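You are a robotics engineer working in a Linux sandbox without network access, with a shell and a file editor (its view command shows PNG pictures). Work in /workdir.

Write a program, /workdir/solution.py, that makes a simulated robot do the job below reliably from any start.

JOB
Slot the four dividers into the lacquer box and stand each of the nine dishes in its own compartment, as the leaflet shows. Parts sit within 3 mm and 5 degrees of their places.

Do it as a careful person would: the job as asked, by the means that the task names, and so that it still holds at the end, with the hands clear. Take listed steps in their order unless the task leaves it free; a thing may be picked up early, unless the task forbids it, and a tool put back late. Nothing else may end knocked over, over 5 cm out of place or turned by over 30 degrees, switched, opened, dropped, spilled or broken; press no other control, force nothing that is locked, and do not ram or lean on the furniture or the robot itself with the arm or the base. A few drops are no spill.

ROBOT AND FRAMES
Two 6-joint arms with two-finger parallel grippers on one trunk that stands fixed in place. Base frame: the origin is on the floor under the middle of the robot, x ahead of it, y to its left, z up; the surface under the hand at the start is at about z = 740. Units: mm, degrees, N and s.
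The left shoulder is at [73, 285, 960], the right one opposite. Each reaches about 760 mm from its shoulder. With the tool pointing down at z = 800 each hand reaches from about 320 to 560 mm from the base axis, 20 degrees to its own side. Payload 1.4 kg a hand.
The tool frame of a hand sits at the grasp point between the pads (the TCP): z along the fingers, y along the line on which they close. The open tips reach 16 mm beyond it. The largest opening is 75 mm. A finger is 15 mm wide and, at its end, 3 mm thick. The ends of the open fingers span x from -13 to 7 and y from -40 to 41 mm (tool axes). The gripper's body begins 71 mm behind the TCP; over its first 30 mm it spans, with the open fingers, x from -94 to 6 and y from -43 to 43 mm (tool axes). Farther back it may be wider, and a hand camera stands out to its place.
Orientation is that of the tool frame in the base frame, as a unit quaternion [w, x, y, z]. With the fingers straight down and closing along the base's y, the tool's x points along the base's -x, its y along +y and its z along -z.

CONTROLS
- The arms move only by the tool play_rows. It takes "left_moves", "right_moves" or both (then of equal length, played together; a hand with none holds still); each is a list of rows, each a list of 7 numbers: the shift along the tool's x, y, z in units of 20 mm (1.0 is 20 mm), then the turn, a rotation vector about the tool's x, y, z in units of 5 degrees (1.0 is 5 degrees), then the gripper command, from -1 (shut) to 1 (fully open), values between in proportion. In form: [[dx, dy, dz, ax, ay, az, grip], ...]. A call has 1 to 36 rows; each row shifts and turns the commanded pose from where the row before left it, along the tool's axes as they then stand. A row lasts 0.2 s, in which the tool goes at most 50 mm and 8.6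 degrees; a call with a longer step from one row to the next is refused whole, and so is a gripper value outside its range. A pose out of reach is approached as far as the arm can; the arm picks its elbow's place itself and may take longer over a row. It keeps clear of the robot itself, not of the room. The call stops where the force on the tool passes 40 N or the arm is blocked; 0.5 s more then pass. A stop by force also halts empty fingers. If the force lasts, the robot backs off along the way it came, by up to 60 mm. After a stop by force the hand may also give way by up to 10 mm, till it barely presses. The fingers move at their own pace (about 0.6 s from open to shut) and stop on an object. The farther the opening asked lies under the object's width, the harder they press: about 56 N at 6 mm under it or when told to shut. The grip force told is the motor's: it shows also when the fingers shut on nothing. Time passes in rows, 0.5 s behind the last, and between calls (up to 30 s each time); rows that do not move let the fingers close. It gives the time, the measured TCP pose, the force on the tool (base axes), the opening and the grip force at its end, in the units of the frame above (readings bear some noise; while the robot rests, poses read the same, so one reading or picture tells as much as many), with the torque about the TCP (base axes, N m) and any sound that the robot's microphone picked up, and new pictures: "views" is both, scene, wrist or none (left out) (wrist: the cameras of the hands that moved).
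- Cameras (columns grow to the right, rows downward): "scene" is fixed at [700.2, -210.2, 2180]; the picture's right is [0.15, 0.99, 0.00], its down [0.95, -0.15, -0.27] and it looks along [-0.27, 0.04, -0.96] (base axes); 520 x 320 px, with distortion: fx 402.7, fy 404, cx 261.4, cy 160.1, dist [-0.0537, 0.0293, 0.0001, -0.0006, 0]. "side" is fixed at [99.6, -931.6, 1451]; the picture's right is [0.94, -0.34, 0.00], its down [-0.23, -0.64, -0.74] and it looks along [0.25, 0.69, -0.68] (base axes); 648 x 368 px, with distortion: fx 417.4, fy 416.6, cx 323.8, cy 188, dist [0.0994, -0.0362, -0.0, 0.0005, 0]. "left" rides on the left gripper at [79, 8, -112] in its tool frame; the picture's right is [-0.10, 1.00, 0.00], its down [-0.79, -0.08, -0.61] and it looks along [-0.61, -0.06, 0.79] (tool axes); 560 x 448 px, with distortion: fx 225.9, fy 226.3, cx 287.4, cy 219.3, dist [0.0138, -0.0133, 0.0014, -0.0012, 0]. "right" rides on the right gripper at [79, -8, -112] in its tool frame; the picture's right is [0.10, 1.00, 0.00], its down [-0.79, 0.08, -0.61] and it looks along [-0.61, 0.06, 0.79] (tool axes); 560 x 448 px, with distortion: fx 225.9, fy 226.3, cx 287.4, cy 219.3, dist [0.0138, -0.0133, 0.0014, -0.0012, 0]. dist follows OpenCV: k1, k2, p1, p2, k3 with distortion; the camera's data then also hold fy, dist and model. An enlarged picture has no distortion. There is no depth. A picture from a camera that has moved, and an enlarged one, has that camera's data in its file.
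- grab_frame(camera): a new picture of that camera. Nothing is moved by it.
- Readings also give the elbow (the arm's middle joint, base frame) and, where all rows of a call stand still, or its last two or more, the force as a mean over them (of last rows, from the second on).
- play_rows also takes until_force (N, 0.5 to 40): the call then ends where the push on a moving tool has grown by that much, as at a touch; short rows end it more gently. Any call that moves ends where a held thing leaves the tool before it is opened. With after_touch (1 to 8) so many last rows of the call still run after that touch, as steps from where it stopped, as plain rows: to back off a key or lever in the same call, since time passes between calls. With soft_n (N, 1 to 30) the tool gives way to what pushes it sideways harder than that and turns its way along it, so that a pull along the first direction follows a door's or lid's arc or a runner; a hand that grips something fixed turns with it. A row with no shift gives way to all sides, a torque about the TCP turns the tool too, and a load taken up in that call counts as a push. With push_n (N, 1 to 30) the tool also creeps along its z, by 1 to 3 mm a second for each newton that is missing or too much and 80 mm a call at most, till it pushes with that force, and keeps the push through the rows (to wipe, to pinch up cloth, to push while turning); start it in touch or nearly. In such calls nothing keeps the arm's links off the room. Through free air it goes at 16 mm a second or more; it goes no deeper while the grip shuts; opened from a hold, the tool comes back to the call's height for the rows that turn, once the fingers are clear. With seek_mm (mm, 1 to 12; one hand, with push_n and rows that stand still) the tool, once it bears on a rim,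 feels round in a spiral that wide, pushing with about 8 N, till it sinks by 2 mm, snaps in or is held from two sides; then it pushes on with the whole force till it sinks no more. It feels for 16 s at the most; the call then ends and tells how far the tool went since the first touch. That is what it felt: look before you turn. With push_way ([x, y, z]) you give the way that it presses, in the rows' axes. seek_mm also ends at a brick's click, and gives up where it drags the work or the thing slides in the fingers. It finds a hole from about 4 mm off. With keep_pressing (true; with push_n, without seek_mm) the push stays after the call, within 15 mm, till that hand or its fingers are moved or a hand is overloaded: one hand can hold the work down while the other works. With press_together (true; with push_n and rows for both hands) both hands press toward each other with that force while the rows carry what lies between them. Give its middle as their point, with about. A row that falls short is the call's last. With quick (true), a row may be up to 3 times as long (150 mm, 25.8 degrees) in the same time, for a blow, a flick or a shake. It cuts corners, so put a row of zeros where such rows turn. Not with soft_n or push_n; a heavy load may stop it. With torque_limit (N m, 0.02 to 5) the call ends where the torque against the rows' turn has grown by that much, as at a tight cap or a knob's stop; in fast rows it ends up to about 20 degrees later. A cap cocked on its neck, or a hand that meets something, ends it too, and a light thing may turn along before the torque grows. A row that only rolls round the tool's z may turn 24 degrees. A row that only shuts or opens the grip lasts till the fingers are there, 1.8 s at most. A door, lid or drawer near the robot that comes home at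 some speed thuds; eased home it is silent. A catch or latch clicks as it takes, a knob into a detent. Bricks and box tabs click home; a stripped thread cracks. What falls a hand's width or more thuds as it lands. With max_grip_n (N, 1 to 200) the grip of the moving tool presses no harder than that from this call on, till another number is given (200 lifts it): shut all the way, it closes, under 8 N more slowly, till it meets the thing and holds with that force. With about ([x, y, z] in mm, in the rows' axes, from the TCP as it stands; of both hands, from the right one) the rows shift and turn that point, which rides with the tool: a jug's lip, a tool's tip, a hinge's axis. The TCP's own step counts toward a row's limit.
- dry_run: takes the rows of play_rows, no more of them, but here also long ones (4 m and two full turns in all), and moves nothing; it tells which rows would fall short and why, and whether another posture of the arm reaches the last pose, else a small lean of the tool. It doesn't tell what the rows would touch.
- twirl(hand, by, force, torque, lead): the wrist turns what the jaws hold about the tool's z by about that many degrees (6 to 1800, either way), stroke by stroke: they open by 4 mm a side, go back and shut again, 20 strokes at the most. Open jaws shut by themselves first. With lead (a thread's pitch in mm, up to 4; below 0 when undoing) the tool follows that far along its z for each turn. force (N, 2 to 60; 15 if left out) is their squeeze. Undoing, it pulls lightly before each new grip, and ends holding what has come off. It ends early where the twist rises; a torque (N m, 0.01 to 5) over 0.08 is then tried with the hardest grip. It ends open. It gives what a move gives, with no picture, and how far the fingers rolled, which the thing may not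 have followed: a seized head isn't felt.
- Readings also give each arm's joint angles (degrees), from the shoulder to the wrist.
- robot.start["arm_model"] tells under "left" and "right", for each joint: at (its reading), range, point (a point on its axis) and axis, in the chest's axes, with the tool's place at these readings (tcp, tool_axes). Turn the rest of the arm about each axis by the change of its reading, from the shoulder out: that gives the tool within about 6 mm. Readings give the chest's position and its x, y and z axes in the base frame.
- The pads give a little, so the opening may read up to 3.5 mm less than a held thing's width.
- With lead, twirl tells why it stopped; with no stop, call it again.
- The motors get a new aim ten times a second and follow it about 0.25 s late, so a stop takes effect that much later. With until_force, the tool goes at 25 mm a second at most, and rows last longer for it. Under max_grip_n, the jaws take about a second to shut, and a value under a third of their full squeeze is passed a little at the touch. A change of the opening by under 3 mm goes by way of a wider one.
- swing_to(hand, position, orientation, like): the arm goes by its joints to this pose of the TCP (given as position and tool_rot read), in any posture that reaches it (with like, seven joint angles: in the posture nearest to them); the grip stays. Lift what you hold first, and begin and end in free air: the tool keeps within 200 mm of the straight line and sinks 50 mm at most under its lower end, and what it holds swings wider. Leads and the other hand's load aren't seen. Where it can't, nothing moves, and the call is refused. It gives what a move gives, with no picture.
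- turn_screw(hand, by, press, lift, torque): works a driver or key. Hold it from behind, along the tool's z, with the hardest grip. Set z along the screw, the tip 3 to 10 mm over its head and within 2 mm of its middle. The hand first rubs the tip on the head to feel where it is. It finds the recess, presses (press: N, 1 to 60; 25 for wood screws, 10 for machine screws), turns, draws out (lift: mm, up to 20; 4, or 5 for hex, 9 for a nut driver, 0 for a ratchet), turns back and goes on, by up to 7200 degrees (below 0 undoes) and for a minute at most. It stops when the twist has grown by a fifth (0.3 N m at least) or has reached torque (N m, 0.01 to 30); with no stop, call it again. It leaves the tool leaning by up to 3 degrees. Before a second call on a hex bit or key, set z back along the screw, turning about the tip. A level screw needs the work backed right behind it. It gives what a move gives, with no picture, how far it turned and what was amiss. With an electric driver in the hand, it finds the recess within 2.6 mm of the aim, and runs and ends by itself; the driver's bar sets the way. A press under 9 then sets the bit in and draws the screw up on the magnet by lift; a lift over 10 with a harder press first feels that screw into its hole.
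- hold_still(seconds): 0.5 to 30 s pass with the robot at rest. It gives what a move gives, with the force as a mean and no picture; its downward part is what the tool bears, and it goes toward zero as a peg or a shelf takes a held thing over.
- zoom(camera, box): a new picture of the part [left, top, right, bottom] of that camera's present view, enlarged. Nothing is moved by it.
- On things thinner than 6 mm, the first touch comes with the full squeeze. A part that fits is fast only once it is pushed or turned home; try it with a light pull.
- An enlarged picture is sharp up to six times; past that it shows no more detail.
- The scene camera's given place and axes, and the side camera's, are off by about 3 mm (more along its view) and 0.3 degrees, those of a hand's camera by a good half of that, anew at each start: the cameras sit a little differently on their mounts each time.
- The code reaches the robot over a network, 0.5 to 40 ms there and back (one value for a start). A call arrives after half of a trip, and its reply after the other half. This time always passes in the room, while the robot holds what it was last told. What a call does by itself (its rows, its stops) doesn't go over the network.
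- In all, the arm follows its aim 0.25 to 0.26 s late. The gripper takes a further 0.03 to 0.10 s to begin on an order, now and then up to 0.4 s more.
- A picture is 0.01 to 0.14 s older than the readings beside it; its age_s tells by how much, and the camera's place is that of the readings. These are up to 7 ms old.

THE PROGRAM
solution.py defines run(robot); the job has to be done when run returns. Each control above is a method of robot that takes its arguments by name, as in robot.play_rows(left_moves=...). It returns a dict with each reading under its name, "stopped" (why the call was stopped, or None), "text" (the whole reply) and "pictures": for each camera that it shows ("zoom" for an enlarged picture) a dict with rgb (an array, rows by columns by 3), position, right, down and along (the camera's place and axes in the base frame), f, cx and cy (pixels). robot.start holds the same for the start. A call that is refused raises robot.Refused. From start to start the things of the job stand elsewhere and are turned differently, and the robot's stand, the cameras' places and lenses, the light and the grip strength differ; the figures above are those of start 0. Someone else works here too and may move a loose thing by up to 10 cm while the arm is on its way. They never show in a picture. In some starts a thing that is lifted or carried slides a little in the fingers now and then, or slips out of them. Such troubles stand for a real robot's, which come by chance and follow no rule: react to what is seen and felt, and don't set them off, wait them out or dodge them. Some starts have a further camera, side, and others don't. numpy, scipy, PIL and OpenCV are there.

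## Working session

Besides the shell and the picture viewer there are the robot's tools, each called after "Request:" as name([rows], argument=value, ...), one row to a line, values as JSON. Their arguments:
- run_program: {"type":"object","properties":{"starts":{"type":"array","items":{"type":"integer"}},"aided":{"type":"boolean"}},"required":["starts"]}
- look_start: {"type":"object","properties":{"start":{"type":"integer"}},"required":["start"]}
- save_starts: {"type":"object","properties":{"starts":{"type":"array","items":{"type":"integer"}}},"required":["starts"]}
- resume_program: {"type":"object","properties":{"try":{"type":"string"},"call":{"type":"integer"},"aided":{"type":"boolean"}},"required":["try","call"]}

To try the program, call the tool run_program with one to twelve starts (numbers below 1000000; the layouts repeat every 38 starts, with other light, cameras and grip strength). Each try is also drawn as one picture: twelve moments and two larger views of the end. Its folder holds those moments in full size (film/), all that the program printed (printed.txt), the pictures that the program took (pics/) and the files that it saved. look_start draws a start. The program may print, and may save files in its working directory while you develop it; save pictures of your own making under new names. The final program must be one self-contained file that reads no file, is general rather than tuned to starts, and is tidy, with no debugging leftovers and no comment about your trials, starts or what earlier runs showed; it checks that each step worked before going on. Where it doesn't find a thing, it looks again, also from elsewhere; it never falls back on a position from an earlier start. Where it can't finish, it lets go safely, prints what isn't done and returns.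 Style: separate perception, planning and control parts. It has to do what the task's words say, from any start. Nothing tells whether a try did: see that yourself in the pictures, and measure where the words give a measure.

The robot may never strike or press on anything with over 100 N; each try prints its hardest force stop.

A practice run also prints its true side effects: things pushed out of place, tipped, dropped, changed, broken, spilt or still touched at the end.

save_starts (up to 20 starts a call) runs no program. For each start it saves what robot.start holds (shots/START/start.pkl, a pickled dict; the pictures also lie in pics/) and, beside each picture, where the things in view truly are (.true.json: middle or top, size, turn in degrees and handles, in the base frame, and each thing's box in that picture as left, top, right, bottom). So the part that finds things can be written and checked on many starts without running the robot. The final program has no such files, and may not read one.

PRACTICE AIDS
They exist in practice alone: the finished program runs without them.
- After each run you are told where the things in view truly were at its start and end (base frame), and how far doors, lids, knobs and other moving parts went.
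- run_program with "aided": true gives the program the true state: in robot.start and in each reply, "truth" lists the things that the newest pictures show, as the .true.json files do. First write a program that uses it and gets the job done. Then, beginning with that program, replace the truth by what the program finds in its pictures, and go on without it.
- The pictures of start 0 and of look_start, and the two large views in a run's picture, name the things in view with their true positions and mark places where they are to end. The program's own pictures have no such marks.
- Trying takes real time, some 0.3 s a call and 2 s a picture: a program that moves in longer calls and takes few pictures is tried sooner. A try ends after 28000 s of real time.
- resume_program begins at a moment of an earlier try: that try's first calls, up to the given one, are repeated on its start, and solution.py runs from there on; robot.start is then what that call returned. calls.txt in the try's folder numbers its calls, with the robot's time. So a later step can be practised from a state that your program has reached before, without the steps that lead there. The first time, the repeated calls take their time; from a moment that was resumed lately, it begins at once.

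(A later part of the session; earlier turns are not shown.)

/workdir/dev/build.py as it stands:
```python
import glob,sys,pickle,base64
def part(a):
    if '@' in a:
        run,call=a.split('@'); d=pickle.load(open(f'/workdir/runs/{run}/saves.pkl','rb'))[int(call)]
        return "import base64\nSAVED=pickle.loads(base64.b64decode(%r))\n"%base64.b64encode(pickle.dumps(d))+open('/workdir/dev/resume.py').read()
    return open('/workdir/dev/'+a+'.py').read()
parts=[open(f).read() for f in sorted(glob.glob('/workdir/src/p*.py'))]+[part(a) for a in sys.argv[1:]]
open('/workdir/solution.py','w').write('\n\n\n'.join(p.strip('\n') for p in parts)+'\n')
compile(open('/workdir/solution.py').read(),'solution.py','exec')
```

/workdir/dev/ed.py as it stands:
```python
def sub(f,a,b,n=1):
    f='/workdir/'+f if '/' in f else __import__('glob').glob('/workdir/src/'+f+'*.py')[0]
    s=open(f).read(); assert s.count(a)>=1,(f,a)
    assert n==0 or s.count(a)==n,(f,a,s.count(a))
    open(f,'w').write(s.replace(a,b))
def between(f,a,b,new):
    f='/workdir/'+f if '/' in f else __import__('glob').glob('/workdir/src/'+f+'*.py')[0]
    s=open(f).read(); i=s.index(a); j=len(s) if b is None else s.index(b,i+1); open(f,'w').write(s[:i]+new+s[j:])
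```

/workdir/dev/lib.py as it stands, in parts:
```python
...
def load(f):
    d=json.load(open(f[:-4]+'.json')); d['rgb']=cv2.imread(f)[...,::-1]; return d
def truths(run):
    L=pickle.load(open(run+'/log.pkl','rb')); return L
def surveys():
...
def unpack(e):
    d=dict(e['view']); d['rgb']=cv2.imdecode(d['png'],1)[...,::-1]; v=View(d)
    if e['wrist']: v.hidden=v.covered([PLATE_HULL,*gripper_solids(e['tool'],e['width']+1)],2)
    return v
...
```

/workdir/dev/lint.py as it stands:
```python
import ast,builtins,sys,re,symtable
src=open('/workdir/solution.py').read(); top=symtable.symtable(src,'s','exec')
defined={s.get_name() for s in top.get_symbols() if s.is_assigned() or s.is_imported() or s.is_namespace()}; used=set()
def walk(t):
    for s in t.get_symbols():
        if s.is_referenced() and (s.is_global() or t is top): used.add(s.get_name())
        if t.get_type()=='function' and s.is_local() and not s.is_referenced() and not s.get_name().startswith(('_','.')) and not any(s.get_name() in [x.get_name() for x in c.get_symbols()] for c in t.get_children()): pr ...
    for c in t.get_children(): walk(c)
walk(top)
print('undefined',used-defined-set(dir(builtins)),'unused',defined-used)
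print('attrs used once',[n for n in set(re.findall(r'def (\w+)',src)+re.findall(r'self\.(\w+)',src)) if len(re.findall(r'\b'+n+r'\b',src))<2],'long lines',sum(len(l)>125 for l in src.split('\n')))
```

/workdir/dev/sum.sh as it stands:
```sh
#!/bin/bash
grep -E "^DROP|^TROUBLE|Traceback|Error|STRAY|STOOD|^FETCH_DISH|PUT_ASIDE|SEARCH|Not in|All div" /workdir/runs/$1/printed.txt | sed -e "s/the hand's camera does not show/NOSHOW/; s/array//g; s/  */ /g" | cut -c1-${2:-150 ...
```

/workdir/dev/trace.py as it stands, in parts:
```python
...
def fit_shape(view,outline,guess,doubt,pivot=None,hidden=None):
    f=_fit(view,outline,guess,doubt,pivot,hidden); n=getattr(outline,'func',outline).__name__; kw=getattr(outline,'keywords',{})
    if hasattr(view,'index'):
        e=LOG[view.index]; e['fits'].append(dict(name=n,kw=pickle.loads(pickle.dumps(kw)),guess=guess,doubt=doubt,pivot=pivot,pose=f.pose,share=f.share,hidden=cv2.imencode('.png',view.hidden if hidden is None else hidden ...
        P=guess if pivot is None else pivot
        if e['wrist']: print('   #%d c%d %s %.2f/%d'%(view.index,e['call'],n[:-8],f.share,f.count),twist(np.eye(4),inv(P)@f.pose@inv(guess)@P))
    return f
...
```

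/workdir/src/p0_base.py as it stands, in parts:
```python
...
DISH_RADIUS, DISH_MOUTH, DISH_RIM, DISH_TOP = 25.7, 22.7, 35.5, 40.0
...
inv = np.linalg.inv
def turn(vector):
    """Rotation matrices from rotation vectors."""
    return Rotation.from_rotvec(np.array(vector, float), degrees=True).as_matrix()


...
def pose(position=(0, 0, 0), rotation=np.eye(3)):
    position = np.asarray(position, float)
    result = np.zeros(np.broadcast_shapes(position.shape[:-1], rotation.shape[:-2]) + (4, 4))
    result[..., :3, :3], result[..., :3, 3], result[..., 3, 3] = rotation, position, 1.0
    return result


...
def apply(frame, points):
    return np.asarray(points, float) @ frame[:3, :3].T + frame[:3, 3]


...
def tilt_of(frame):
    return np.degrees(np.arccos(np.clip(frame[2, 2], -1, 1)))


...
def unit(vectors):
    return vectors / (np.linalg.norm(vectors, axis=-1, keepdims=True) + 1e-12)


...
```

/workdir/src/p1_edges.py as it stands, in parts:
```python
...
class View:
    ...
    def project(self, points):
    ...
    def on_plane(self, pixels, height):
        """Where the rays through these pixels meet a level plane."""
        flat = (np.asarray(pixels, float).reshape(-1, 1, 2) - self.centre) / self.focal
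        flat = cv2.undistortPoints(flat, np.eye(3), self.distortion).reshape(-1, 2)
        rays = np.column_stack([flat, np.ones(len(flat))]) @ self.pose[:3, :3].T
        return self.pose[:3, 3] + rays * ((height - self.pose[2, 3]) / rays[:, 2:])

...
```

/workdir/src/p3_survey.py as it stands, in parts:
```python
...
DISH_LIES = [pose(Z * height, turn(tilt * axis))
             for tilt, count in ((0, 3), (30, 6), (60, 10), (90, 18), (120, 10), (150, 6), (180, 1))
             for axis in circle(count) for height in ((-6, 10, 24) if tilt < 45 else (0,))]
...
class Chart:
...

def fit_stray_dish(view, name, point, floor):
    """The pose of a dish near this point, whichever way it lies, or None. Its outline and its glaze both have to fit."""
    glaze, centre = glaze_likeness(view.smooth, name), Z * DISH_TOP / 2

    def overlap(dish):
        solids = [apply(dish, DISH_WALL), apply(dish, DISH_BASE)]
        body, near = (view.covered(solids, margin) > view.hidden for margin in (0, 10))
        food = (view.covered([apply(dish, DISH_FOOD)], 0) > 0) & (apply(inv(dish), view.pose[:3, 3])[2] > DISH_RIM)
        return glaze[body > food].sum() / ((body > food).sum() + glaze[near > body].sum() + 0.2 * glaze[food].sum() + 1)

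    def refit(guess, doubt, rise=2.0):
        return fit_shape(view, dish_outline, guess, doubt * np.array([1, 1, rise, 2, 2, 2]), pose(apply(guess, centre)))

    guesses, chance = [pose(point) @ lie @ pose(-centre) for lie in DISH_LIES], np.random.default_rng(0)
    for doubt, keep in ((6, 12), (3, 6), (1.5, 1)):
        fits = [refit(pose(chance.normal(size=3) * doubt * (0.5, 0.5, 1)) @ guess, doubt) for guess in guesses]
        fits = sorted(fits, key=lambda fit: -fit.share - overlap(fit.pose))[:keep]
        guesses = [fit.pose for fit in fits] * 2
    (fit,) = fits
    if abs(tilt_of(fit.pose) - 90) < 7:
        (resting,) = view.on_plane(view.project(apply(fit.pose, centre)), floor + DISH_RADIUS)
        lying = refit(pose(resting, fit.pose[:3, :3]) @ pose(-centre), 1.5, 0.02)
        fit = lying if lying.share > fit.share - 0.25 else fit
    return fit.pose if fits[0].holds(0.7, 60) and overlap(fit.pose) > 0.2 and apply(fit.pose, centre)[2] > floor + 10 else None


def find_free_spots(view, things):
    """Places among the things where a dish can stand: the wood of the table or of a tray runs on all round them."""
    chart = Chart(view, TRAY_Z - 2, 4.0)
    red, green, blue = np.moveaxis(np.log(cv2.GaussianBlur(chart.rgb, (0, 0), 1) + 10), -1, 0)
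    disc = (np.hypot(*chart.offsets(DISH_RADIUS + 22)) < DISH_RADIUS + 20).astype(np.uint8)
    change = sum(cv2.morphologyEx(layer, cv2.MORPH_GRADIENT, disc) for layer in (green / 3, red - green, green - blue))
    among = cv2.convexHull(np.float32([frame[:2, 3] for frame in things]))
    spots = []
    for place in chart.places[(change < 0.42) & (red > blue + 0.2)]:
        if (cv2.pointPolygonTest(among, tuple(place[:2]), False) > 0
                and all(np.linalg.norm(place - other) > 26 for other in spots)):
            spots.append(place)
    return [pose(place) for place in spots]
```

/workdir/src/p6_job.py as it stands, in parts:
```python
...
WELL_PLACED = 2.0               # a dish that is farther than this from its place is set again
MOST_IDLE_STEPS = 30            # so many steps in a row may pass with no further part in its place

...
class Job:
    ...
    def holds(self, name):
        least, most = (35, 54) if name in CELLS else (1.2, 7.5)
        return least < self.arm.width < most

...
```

View /workdir/dev/a.png

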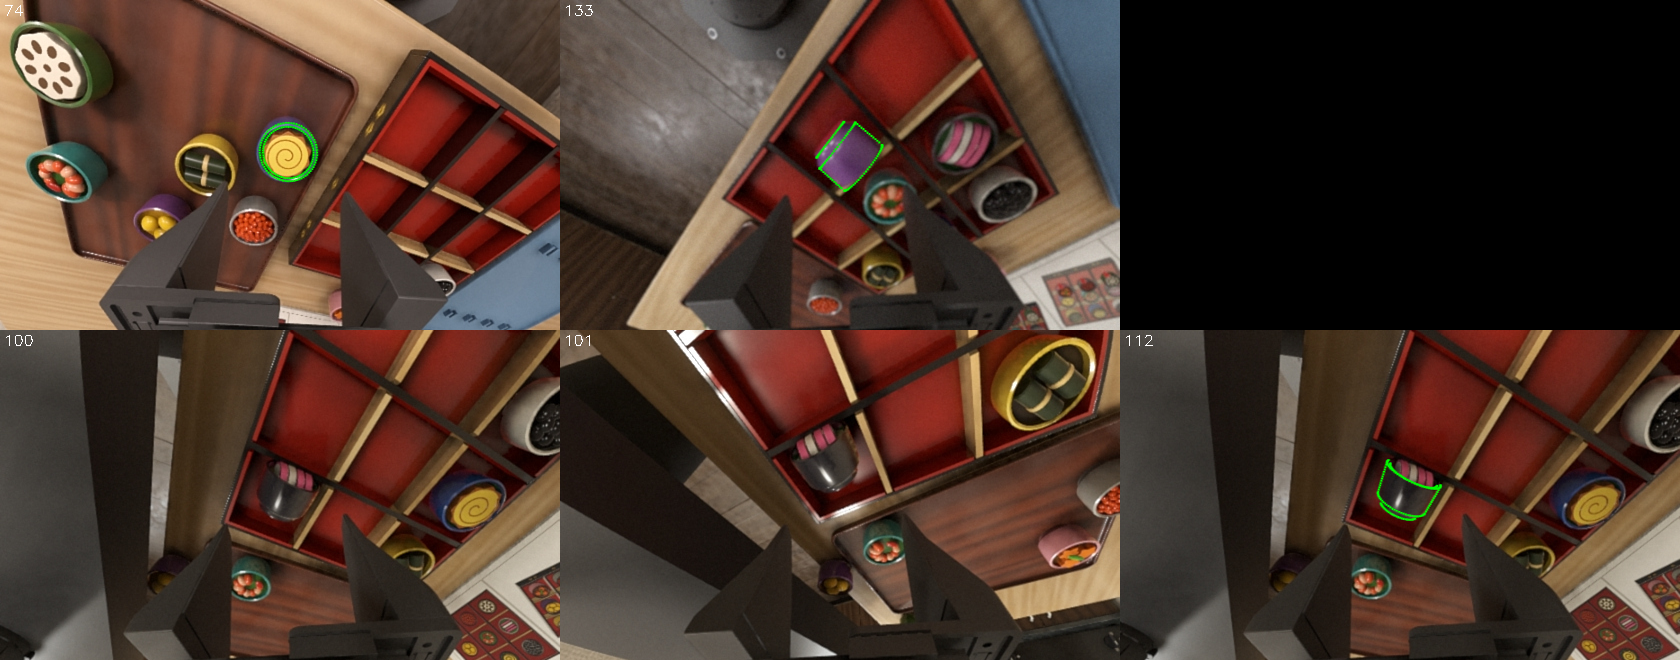

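```bash
cd /workdir/dev; python3 - <<'E'
from ed import *
between('p3','''    (fit,) = fits
''','''

def find_free_spots''','''    (fit,) = fits
    for tilt, height in ((0, DISH_TOP / 2), (90, DISH_RADIUS)):
        if abs(tilt - tilt_of(fit.pose)) < 12:
            (resting,) = view.on_plane(view.project(apply(fit.pose, centre)), floor + height)
            righting = turn(unit(np.cross(Z, fit.pose[:3, 2])) * (tilt - tilt_of(fit.pose)))
            settled = refit(pose(resting, righting @ fit.pose[:3, :3]) @ pose(-centre), 1.5, 0.02)
            fit = settled if settled.share > fit.share - 0.25 else fit
    return fit.pose if fits[0].holds(0.7, 60) and overlap(fit.pose) > 0.2 and apply(fit.pose, centre)[2] > floor + 10 else None
''')
sub('p3','''    def refit(guess, doubt, rise=2.0):
        return fit_shape(view, dish_outline, guess, doubt * np.array([1, 1, rise, 2, 2, 2]), pose(apply(guess, centre)))''','''    def refit(guess, doubt, freedom=2.0):
        return fit_shape(view, dish_outline, guess, doubt * np.array([1, 1] + [freedom] * 4), pose(apply(guess, centre)))''')
sub('p6','MOST_IDLE_STEPS = 30 ','MOST_IDLE_STEPS = 40 ')
E
cat > t53.py <<'E'
from lib import *
import re
src=open('/workdir/src/p3_survey.py').read()
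a=src.index('def fit_stray_dish'); b=src.index('def find_free_spots')
exec(src[a:b].replace("    return fit.pose if fits[0]","    print('  share %.2f/%d -> %.2f overlap %.2f tilt %d->%d'%(fits[0].share,fits[0].count,fit.share,overlap(fit.pose),tilt_of(fits[0].pose),tilt_of(fit.pose)),apply(fit.pose,centre).round(),end=' ')\n    return fit.pose if fits[0]"))
for r in sorted(glob.glob('/workdir/runs/027*')+glob.glob('/workdir/runs/025*'))[int(sys.argv[1])::2]:
    L=pickle.load(open(r+'/log.pkl','rb')); n=0
    for l in open(r+'/printed.txt'):
        m=re.match(r' STRAY #(\d+) ([a-z ]+) \[([^\]]*)\].*\[([^\]]*)\] (\d+)$',l.rstrip())
        if not m: continue
        n+=1
        if n>16: break
        i=int(m[1]); p=np.array(m[3].split(),float); T=np.array(m[4].split(','),float)
        print(r[-11:],i,m[2],'REAL' if np.linalg.norm(p-T)<45 else 'false',T,m[5],end='')
        f=fit_stray_dish(unpack(L[i]),m[2],p,747 if np.abs(apply(inv(L[i]['box']),p)[:2]).max()<122 else 742); print('ok' if f is not None else 'None',flush=True)
E
(python3 t53.py 0 > /tmp/a.txt &  python3 t53.py 1 > /tmp/b.txt; wait); cat /tmp/a.txt /tmp/b.txt | cut -c5-150
```

```text
start39 61 black bean REAL [382.  19. 772.] 89  share 0.90/125 -> 0.91 overlap 0.81 tilt 91->90 [385.  18. 773.] ok
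start39 66 black bean REAL [382.  19. 772.] 89  share 0.90/126 -> 0.92 overlap 0.81 tilt 92->90 [385.  19. 773.] ok
start39 71 black bean REAL [382.  19. 772.] 89  share 0.87/126 -> 0.89 overlap 0.80 tilt 93->90 [386.  19. 773.] ok
start39 88 egg roll REAL [563. -50. 760.] 180  share 0.85/158 -> 0.85 overlap 0.74 tilt 179->179 [569. -53. 761.] ok
start39 93 egg roll REAL [563. -50. 760.] 180  share 0.85/157 -> 0.85 overlap 0.75 tilt 179->179 [569. -53. 760.] ok
start39 104 egg roll REAL [444. -61. 772.] 89  share 0.87/130 -> 0.78 overlap 0.75 tilt 92->90 [448. -64. 773.] ok
start39 114 kelp roll REAL [296. -60. 772.] 89  share 0.99/159 -> 0.98 overlap 0.74 tilt 90->90 [297. -62. 773.] ok
start39 130 fish cake REAL [ 560. -544.  760.] 0  share 0.82/154 -> 0.69 overlap 0.42 tilt 0->0 [ 560. -549.  762.] ok
start39 135 fish cake REAL [282.  21. 772.] 89  share 0.85/162 -> 0.81 overlap 0.79 tilt 91->90 [286.  20. 773.] ok
start39 139 fish cake REAL [282.  21. 772.] 89  share 0.87/162 -> 0.86 overlap 0.79 tilt 91->90 [287.  20. 773.] ok
start39 143 fish cake REAL [282.  21. 772.] 89  share 0.87/161 -> 0.84 overlap 0.78 tilt 88->90 [287.  20. 773.] ok
start39 147 fish cake REAL [282.  21. 772.] 89  share 0.88/161 -> 0.87 overlap 0.80 tilt 91->90 [287.  20. 773.] ok
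start39 164 fish cake REAL [282.  21. 772.] 89  share 0.88/161 -> 0.88 overlap 0.80 tilt 91->90 [287.  20. 773.] ok
start39 167 salmon roe false [ 698. -495.  765.] 89  share 0.73/124 -> 0.73 overlap 0.48 tilt 60->60 [ 573. -275.  786.] ok
start39 168 salmon roe false [ 698. -495.  765.] 89  share 0.65/158 -> 0.65 overlap 0.48 tilt 46->46 [ 571. -275.  794.] None
start39 175 fish cake REAL [282.  21. 772.] 89  share 0.85/162 -> 0.86 overlap 0.78 tilt 90->90 [287.  20. 773.] ok
start47 68 egg roll REAL [336. -12. 772.] 89  share 0.96/162 -> 0.95 overlap 0.74 tilt 90->90 [342.  -5. 773.] ok
start47 73 egg roll REAL [336. -12. 772.] 89  share 0.93/160 -> 0.93 overlap 0.75 tilt 90->90 [342.  -4. 773.] ok
start47 78 egg roll REAL [336. -12. 772.] 89  share 0.94/161 -> 0.95 overlap 0.76 tilt 90->90 [343.  -5. 773.] ok
start47 83 egg roll REAL [336. -12. 772.] 89  share 0.93/161 -> 0.94 overlap 0.78 tilt 90->90 [342.  -4. 773.] ok
start47 93 kelp roll false [ 755. -365.  760.] 0  share 0.85/114 -> 0.85 overlap 0.07 tilt 70->70 [ 454. -179.  834.] None
start47 94 kelp roll false [ 755. -365.  760.] 0  share 0.72/123 -> 0.72 overlap 0.02 tilt 115->115 [ 441. -170.  800.] None
start47 95 kelp roll REAL [ 755. -365.  760.] 0  share 0.96/165 -> 0.91 overlap 0.51 tilt 2->0 [ 763. -363.  762.] ok
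start47 98 kelp roll false [ 755. -365.  760.] 0  share 0.83/117 -> 0.83 overlap 0.07 tilt 70->70 [ 454. -179.  834.] None
start47 99 kelp roll false [ 755. -365.  760.] 0  share 0.72/123 -> 0.72 overlap 0.00 tilt 116->116 [ 436. -167.  793.] None
start47 100 kelp roll false [ 755. -365.  760.] 0  share 0.83/124 -> 0.83 overlap 0.11 tilt 68->68 [478.   6. 768.] None
start47 101 kelp roll false [ 755. -365.  760.] 0  share 0.82/124 -> 0.82 overlap 0.05 tilt 90->90 [480.  21. 738.] None
start47 102 kelp roll REAL [ 755. -365.  760.] 0  share 0.93/166 -> 0.85 overlap 0.52 tilt 2->0 [ 764. -363.  762.] ok
start47 105 kelp roll false [ 755. -365.  760.] 0  share 0.84/118 -> 0.84 overlap 0.07 tilt 70->70 [ 454. -178.  834.] None
start47 106 kelp roll false [ 755. -365.  760.] 0  share 0.67/125 -> 0.47 overlap 0.03 tilt 90->90 [ 449. -171.  773.] None
start47 107 kelp roll false [ 755. -365.  760.] 0  share 0.84/125 -> 0.84 overlap 0.12 tilt 68->68 [479.   5. 763.] None
start47 108 kelp roll false [ 755. -365.  760.] 0  share 0.79/157 -> 0.79 overlap 0.04 tilt 51->51 [488.   7. 781.] None
start50 74 egg roll REAL [ 426. -192.  764.] 0  share 0.95/144 -> 0.95 overlap 0.41 tilt 36->36 [ 436. -184.  756.] ok
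start50 76 kelp roll REAL [ 467. -252.  764.] 0  share 1.00/141 -> 1.00 overlap 0.57 tilt 0->0 [ 468. -250.  762.] ok
start50 99 kelp roll REAL [384.   5. 772.] 89  share 0.84/124 -> 0.83 overlap 0.75 tilt 89->89 [386.   9. 773.] ok
start50 133 chestnut REAL [382.  -1. 772.] 89  share 0.78/124 -> 0.69 overlap 0.74 tilt 81->89 [386.   3. 773.] ok
start50 156 salmon roe REAL [357. -97. 772.] 89  share 0.98/160 -> 0.97 overlap 0.90 tilt 91->90 [359. -95. 773.] ok
start50 160 salmon roe REAL [353. -99. 772.] 89  share 0.96/159 -> 0.96 overlap 0.88 tilt 89->90 [355. -96. 773.] ok
start73 61 black bean REAL [222. -85. 772.] 89  share 0.94/124 -> 0.93 overlap 0.65 tilt 89->90 [217. -85. 773.] ok
start73 67 black bean REAL [ 378. -216.  764.] 0  share 0.99/142 -> 0.99 overlap 0.70 tilt 0->0 [ 373. -216.  762.] ok
start73 84 kelp roll REAL [308.  -7. 772.] 89  share 0.96/162 -> 0.96 overlap 0.71 tilt 90->90 [304.  -7. 773.] ok
start73 107 chestnut REAL [ 249. -115.  790.] 0  share 0.93/148 -> 0.93 overlap 0.25 tilt 0->0 [ 245. -116.  791.] ok
start42 70 black bean REAL [334.  35. 772.] 89  share 0.92/126 -> 0.87 overlap 0.77 tilt 91->90 [321.  40. 773.] ok
start42 87 egg roll false [ 476. -177.  765.] 89  share 0.78/124 -> 0.78 overlap 0.01 tilt 116->116 [ 270. -196.  724.] None
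start42 88 egg roll false [ 476. -177.  765.] 89  share 0.85/123 -> 0.85 overlap 0.05 tilt 121->121 [ 248. -194.  728.] None
start42 89 egg roll REAL [ 476. -177.  765.] 89  share 0.94/160 -> 0.95 overlap 0.78 tilt 91->90 [ 464. -175.  768.] ok
start42 94 egg roll false [ 476. -177.  765.] 89  share 0.85/124 -> 0.85 overlap 0.01 tilt 125->125 [ 275. -207.  716.] None
start42 95 egg roll false [ 476. -177.  765.] 89  share 0.81/124 -> 0.81 overlap 0.04 tilt 62->62 [ 236. -196.  727.] None
start42 96 egg roll REAL [ 476. -177.  765.] 89  share 0.96/160 -> 0.97 overlap 0.78 tilt 91->90 [ 464. -174.  768.] ok
start42 113 kelp roll REAL [236. -31. 772.] 89  share 0.89/140 -> 0.88 overlap 0.52 tilt 87->89 [225. -28. 773.] ok
start42 119 fish cake false [ 302. -126.  772.] 89  share 0.65/104 -> 0.65 overlap 0.17 tilt 77->77 [225. -90. 701.] None
start42 120 fish cake false [ 302. -126.  772.] 89  share 0.66/123 -> 0.66 overlap 0.06 tilt 43->43 [232. -83. 798.] None
start42 121 fish cake REAL [ 302. -126.  772.] 89  share 0.90/158 -> 0.82 overlap 0.68 tilt 93->90 [ 292. -124.  773.] ok
start42 123 kelp roll REAL [236. -31. 772.] 89  share 0.89/139 -> 0.89 overlap 0.53 tilt 87->89 [224. -28. 773.] ok
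start42 146 chestnut false [ 281. -156.  790.] 0  share 0.65/121 -> 0.65 overlap 0.04 tilt 58->58 [242. -66. 804.] None
start42 147 chestnut false [ 281. -156.  790.] 0  share 0.69/158 -> 0.69 overlap 0.08 tilt 117->117 [217. -76. 718.] None
start42 148 chestnut false [ 281. -156.  790.] 0  share 0.78/125 -> 0.78 overlap 0.01 tilt 123->123 [227.  36. 833.] None
start42 149 chestnut false [ 281. -156.  790.] 0  share 0.74/124 -> 0.74 overlap 0.03 tilt 78->78 [259.  29. 787.] None
start45 79 black bean REAL [426.  42. 774.] 57  share 0.94/160 -> 0.94 overlap 0.85 tilt 59->59 [419.  41. 778.] ok
start45 109 egg roll REAL [346. 103. 772.] 89  share 0.94/160 -> 0.93 overlap 0.75 tilt 90->90 [340. 103. 773.] ok
start45 129 kelp roll REAL [444. -52. 772.] 89  share 0.97/161 -> 0.98 overlap 0.73 tilt 90->90 [437. -55. 773.] ok
start53 72 egg roll REAL [344. -51. 772.] 89  share 0.85/125 -> 0.83 overlap 0.64 tilt 89->89 [343. -52. 773.] ok
start53 100 fish cake REAL [ 267. -105.  772.] 89  share 0.85/164 -> 0.74 overlap 0.43 tilt 79->89 [ 275. -110.  773.] ok
start53 101 fish cake REAL [ 267. -105.  772.] 89  share 0.83/163 -> 0.83 overlap 0.65 tilt 90->90 [ 268. -107.  773.] ok
start53 102 fish cake false [ 267. -105.  772.] 89  share 0.58/123 -> 0.58 overlap 0.45 tilt 45->45 [628. 719. 788.] None
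start53 103 fish cake false [ 267. -105.  772.] 89  share 0.62/123 -> 0.62 overlap 0.42 tilt 64->64 [ 130. -796.  756.] None
start53 105 fish cake false [ 267. -105.  772.] 89  share 0.63/157 -> 0.44 overlap 0.33 tilt 100->90 [ 180. -633.  768.] None
start53 106 fish cake false [ 267. -105.  772.] 89  share 0.64/159 -> 0.64 overlap 0.38 tilt 83->83 [ 189. -647.  760.] None
start53 107 fish cake false [ 267. -105.  772.] 89  share 0.56/157 -> 0.56 overlap 0.45 tilt 72->72 [ 457. -775.  762.] None
start53 108 fish cake false [ 267. -105.  772.] 89  share 0.71/157 -> 0.71 overlap 0.41 tilt 74->74 [ 447. -770.  793.] ok
start53 112 fish cake REAL [ 267. -105.  772.] 89  share 0.79/163 -> 0.80 overlap 0.63 tilt 90->90 [ 268. -108.  773.] ok
start53 140 chestnut false [ 177. -268.  760.] 0  share 0.61/157 -> 0.61 overlap 0.08 tilt 86->86 [ 438. -307.  810.] None
start53 141 chestnut false [ 177. -268.  760.] 0  share 0.58/144 -> 0.58 overlap 0.10 tilt 17->17 [ 479. -297.  808.] None
start53 144 chestnut false [ 177. -268.  760.] 0  share 0.68/144 -> 0.68 overlap 0.03 tilt 15->15 [253. -90. 830.] None
start53 145 chestnut false [ 177. -268.  760.] 0  share 0.68/125 -> 0.57 overlap 0.20 tilt 87->89 [ 284. -112.  773.] None
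start53 160 chestnut false [ 177. -268.  760.] 0  share 0.64/158 -> 0.47 overlap 0.06 tilt 83->90 [ 466. -312.  768.] None
start53 161 chestnut false [ 177. -268.  760.] 0  share 0.49/159 -> 0.49 overlap 0.11 tilt 70->70 [ 450. -308.  762.] None
```

```bash
cd /workdir/dev; python3 - <<'E'
from ed import *
between('p3','''    for tilt, height in ((0, DISH_TOP / 2)''','''

def find_free_spots''','''    for tilt, span, anchor, height in ((0, 45, Z * DISH_RIM, DISH_RIM), (90, 12, centre, DISH_RADIUS)):
        if abs(tilt - tilt_of(fit.pose)) < span:
            (resting,) = view.on_plane(view.project(apply(fit.pose, anchor)), floor + height)
            righting = turn(unit(np.cross(Z, fit.pose[:3, 2])) * (tilt - tilt_of(fit.pose)))
            settled = refit(pose(resting, righting @ fit.pose[:3, :3]) @ pose(-anchor), 1.5, 0.3)
            fit = settled if settled.share > fit.share - 0.17 else fit
    return fit.pose if fits[0].holds(0.75, 60) and overlap(fit.pose) > 0.2 and apply(fit.pose, centre)[2] > floor + 10 else None
''')
E
(python3 t46.py 0 > /tmp/a.txt &  python3 t46.py 1 > /tmp/b.txt; wait); cat /tmp/a.txt /tmp/b.txt; sed -i 's/        if n>16: break/        if n>16: break\n        if int(m[5])>80 and m[2]!="fish cake": continue/' t53.py; (python3 t53.py 0 > /tmp/a.txt &  python3 t53.py 1 > /tmp/b.txt; wait); cat /tmp/a.txt /tmp/b.txt | grep REAL | grep -v "start39 1[3467]" | cut -c5-150
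```

```text
   39 2 fish cake tilt 4/0 [0. 1. 4.] 3.1s
   39 14 black bean tilt 0/19 [-1. -5. -6.] 4.0s
   39 15 black bean tilt 0/19 [-1. -5. -8.] 3.4s
   43 5 salmon roe tilt 68/67 [-1.  2.  6.] 3.1s
   46 9 egg roll tilt 6/0 [ 9.  3. -9.] 2.6s
   42 8 prawn tilt 0/20 [ 1.  4. -6.] 2.4s
   44 1 prawn tilt 55/57 [0. 1. 7.] 3.3s
   44 5 salmon roe NONE 89
   44 8 chestnut tilt 0/12 [-5.  2. -1.] 3.2s
   44 9 chestnut tilt 0/12 [-5.  1. -1.] 3.3s
   44 15 lotus root tilt 0/0 [  9.   6. -23.] 3.5s
   66 6 kelp roll tilt 0/13 [-1.  3. -8.] 2.3s
   66 7 kelp roll tilt 0/13 [ -0.   4. -10.] 2.2s
start47 95 kelp roll REAL [ 755. -365.  760.] 0  share 0.96/165 -> 0.95 overlap 0.52 tilt 2->0 [ 763. -363.  763.] ok
start47 102 kelp roll REAL [ 755. -365.  760.] 0  share 0.93/166 -> 0.92 overlap 0.53 tilt 2->0 [ 763. -363.  763.] ok
start50 74 egg roll REAL [ 426. -192.  764.] 0  share 0.95/144 -> 0.98 overlap 0.50 tilt 36->0 [ 427. -189.  763.] ok
start50 76 kelp roll REAL [ 467. -252.  764.] 0  share 1.00/141 -> 1.00 overlap 0.58 tilt 0->0 [ 468. -250.  763.] ok
start73 67 black bean REAL [ 378. -216.  764.] 0  share 0.99/142 -> 0.99 overlap 0.70 tilt 0->0 [ 372. -216.  762.] ok
start73 107 chestnut REAL [ 249. -115.  790.] 0  share 0.93/148 -> 0.93 overlap 0.25 tilt 0->0 [ 245. -116.  791.] ok
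start42 121 fish cake REAL [ 302. -126.  772.] 89  share 0.90/158 -> 0.88 overlap 0.68 tilt 93->90 [ 292. -123.  773.] ok
start45 79 black bean REAL [426.  42. 774.] 57  share 0.94/160 -> 0.94 overlap 0.85 tilt 59->59 [419.  41. 778.] ok
start53 100 fish cake REAL [ 267. -105.  772.] 89  share 0.85/164 -> 0.75 overlap 0.43 tilt 79->89 [ 275. -109.  773.] ok
start53 101 fish cake REAL [ 267. -105.  772.] 89  share 0.83/163 -> 0.83 overlap 0.65 tilt 90->90 [ 268. -107.  773.] ok
start53 112 fish cake REAL [ 267. -105.  772.] 89  share 0.79/163 -> 0.79 overlap 0.62 tilt 90->90 [ 267. -108.  773.] ok
```

```bash
cd /workdir/dev; python3 - <<'E'
from ed import *
between('p3','''    guesses, chance = [pose(point)''','''

def find_free_spots''','''    def at_rest(fit, tilt, anchor, height, margin):
        """The dish as it would rest on the floor at this tilt, with its anchor at this height, if that fits as well."""
        (resting,) = view.on_plane(view.project(apply(fit.pose, anchor)), floor + height)
        righting = turn(unit(np.cross(Z, fit.pose[:3, 2])) * (tilt - tilt_of(fit.pose)))
        settled = refit(pose(resting, righting @ fit.pose[:3, :3]) @ pose(-anchor), 1.5, 0.1)
        return settled if settled.share >= fit.share - margin else fit

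    guesses, chance = [pose(point) @ lie @ pose(-centre) for lie in DISH_LIES], np.random.default_rng(0)
    for doubt, keep in ((6, 12), (3, 6), (1.5, 1)):
        fits = [refit(pose(chance.normal(size=3) * doubt * (0.5, 0.5, 1)) @ guess, doubt) for guess in guesses]
        fits = sorted(fits, key=lambda fit: -fit.share - overlap(fit.pose))[:keep]
        guesses = [fit.pose for fit in fits] * 2
    (fit,) = fits
    if tilt_of(fit.pose) < 45:
        fit = at_rest(fit, 0, Z * DISH_RIM, DISH_RIM, 0.0)
    elif abs(tilt_of(fit.pose) - 90) < 12:
        fit = at_rest(fit, 90, centre, DISH_RADIUS, 0.2)
    return fit.pose if fits[0].holds(0.75, 60) and overlap(fit.pose) > 0.2 and apply(fit.pose, centre)[2] > floor + 10 else None
''')
E
(python3 t46.py 0 > /tmp/a.txt &  python3 t46.py 1 > /tmp/b.txt; wait); cat /tmp/a.txt /tmp/b.txt; cd ..; python3 dev/build.py trace; python3 dev/lint.py | head -20
```

```text
   39 2 fish cake tilt 4/0 [0. 1. 4.] 3.4s
   39 10 prawn tilt 89/89 [1. 2. 7.] 2.5s
   43 5 salmon roe tilt 68/67 [-1.  2.  6.] 3.1s
   43 8 lotus root tilt 91/89 [ 6.  4. -3.] 2.7s
   46 9 egg roll tilt 6/0 [ 9.  3. -9.] 2.9s
   44 1 prawn tilt 55/57 [0. 1. 7.] 3.4s
   44 5 salmon roe NONE 89
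   44 9 chestnut tilt 17/12 [-1.  3. -3.] 3.1s
   44 15 lotus root tilt 2/0 [  3.   2. -11.] 3.3s
unused local joint_jacobian here
unused local box_outline toward
unused local box_outline measure
unused local leaflet_outline eye
unused local finger_sections opening
unused local finger_sections side
unused local finger_sections z
unused local finger_sections thickness
unused local gripper_solids tool
unused local finger_outline eye
unused local finger_outline opening
unused local finger_outline inner
unused local finger_outline outer
unused local find_box yaw
unused local find_racked_bars guess
unused local looks_plain red
unused local ring_looks radius
unused local ring_looks layers
unused local dish_likeness seen
unused local dish_likeness flaw
```

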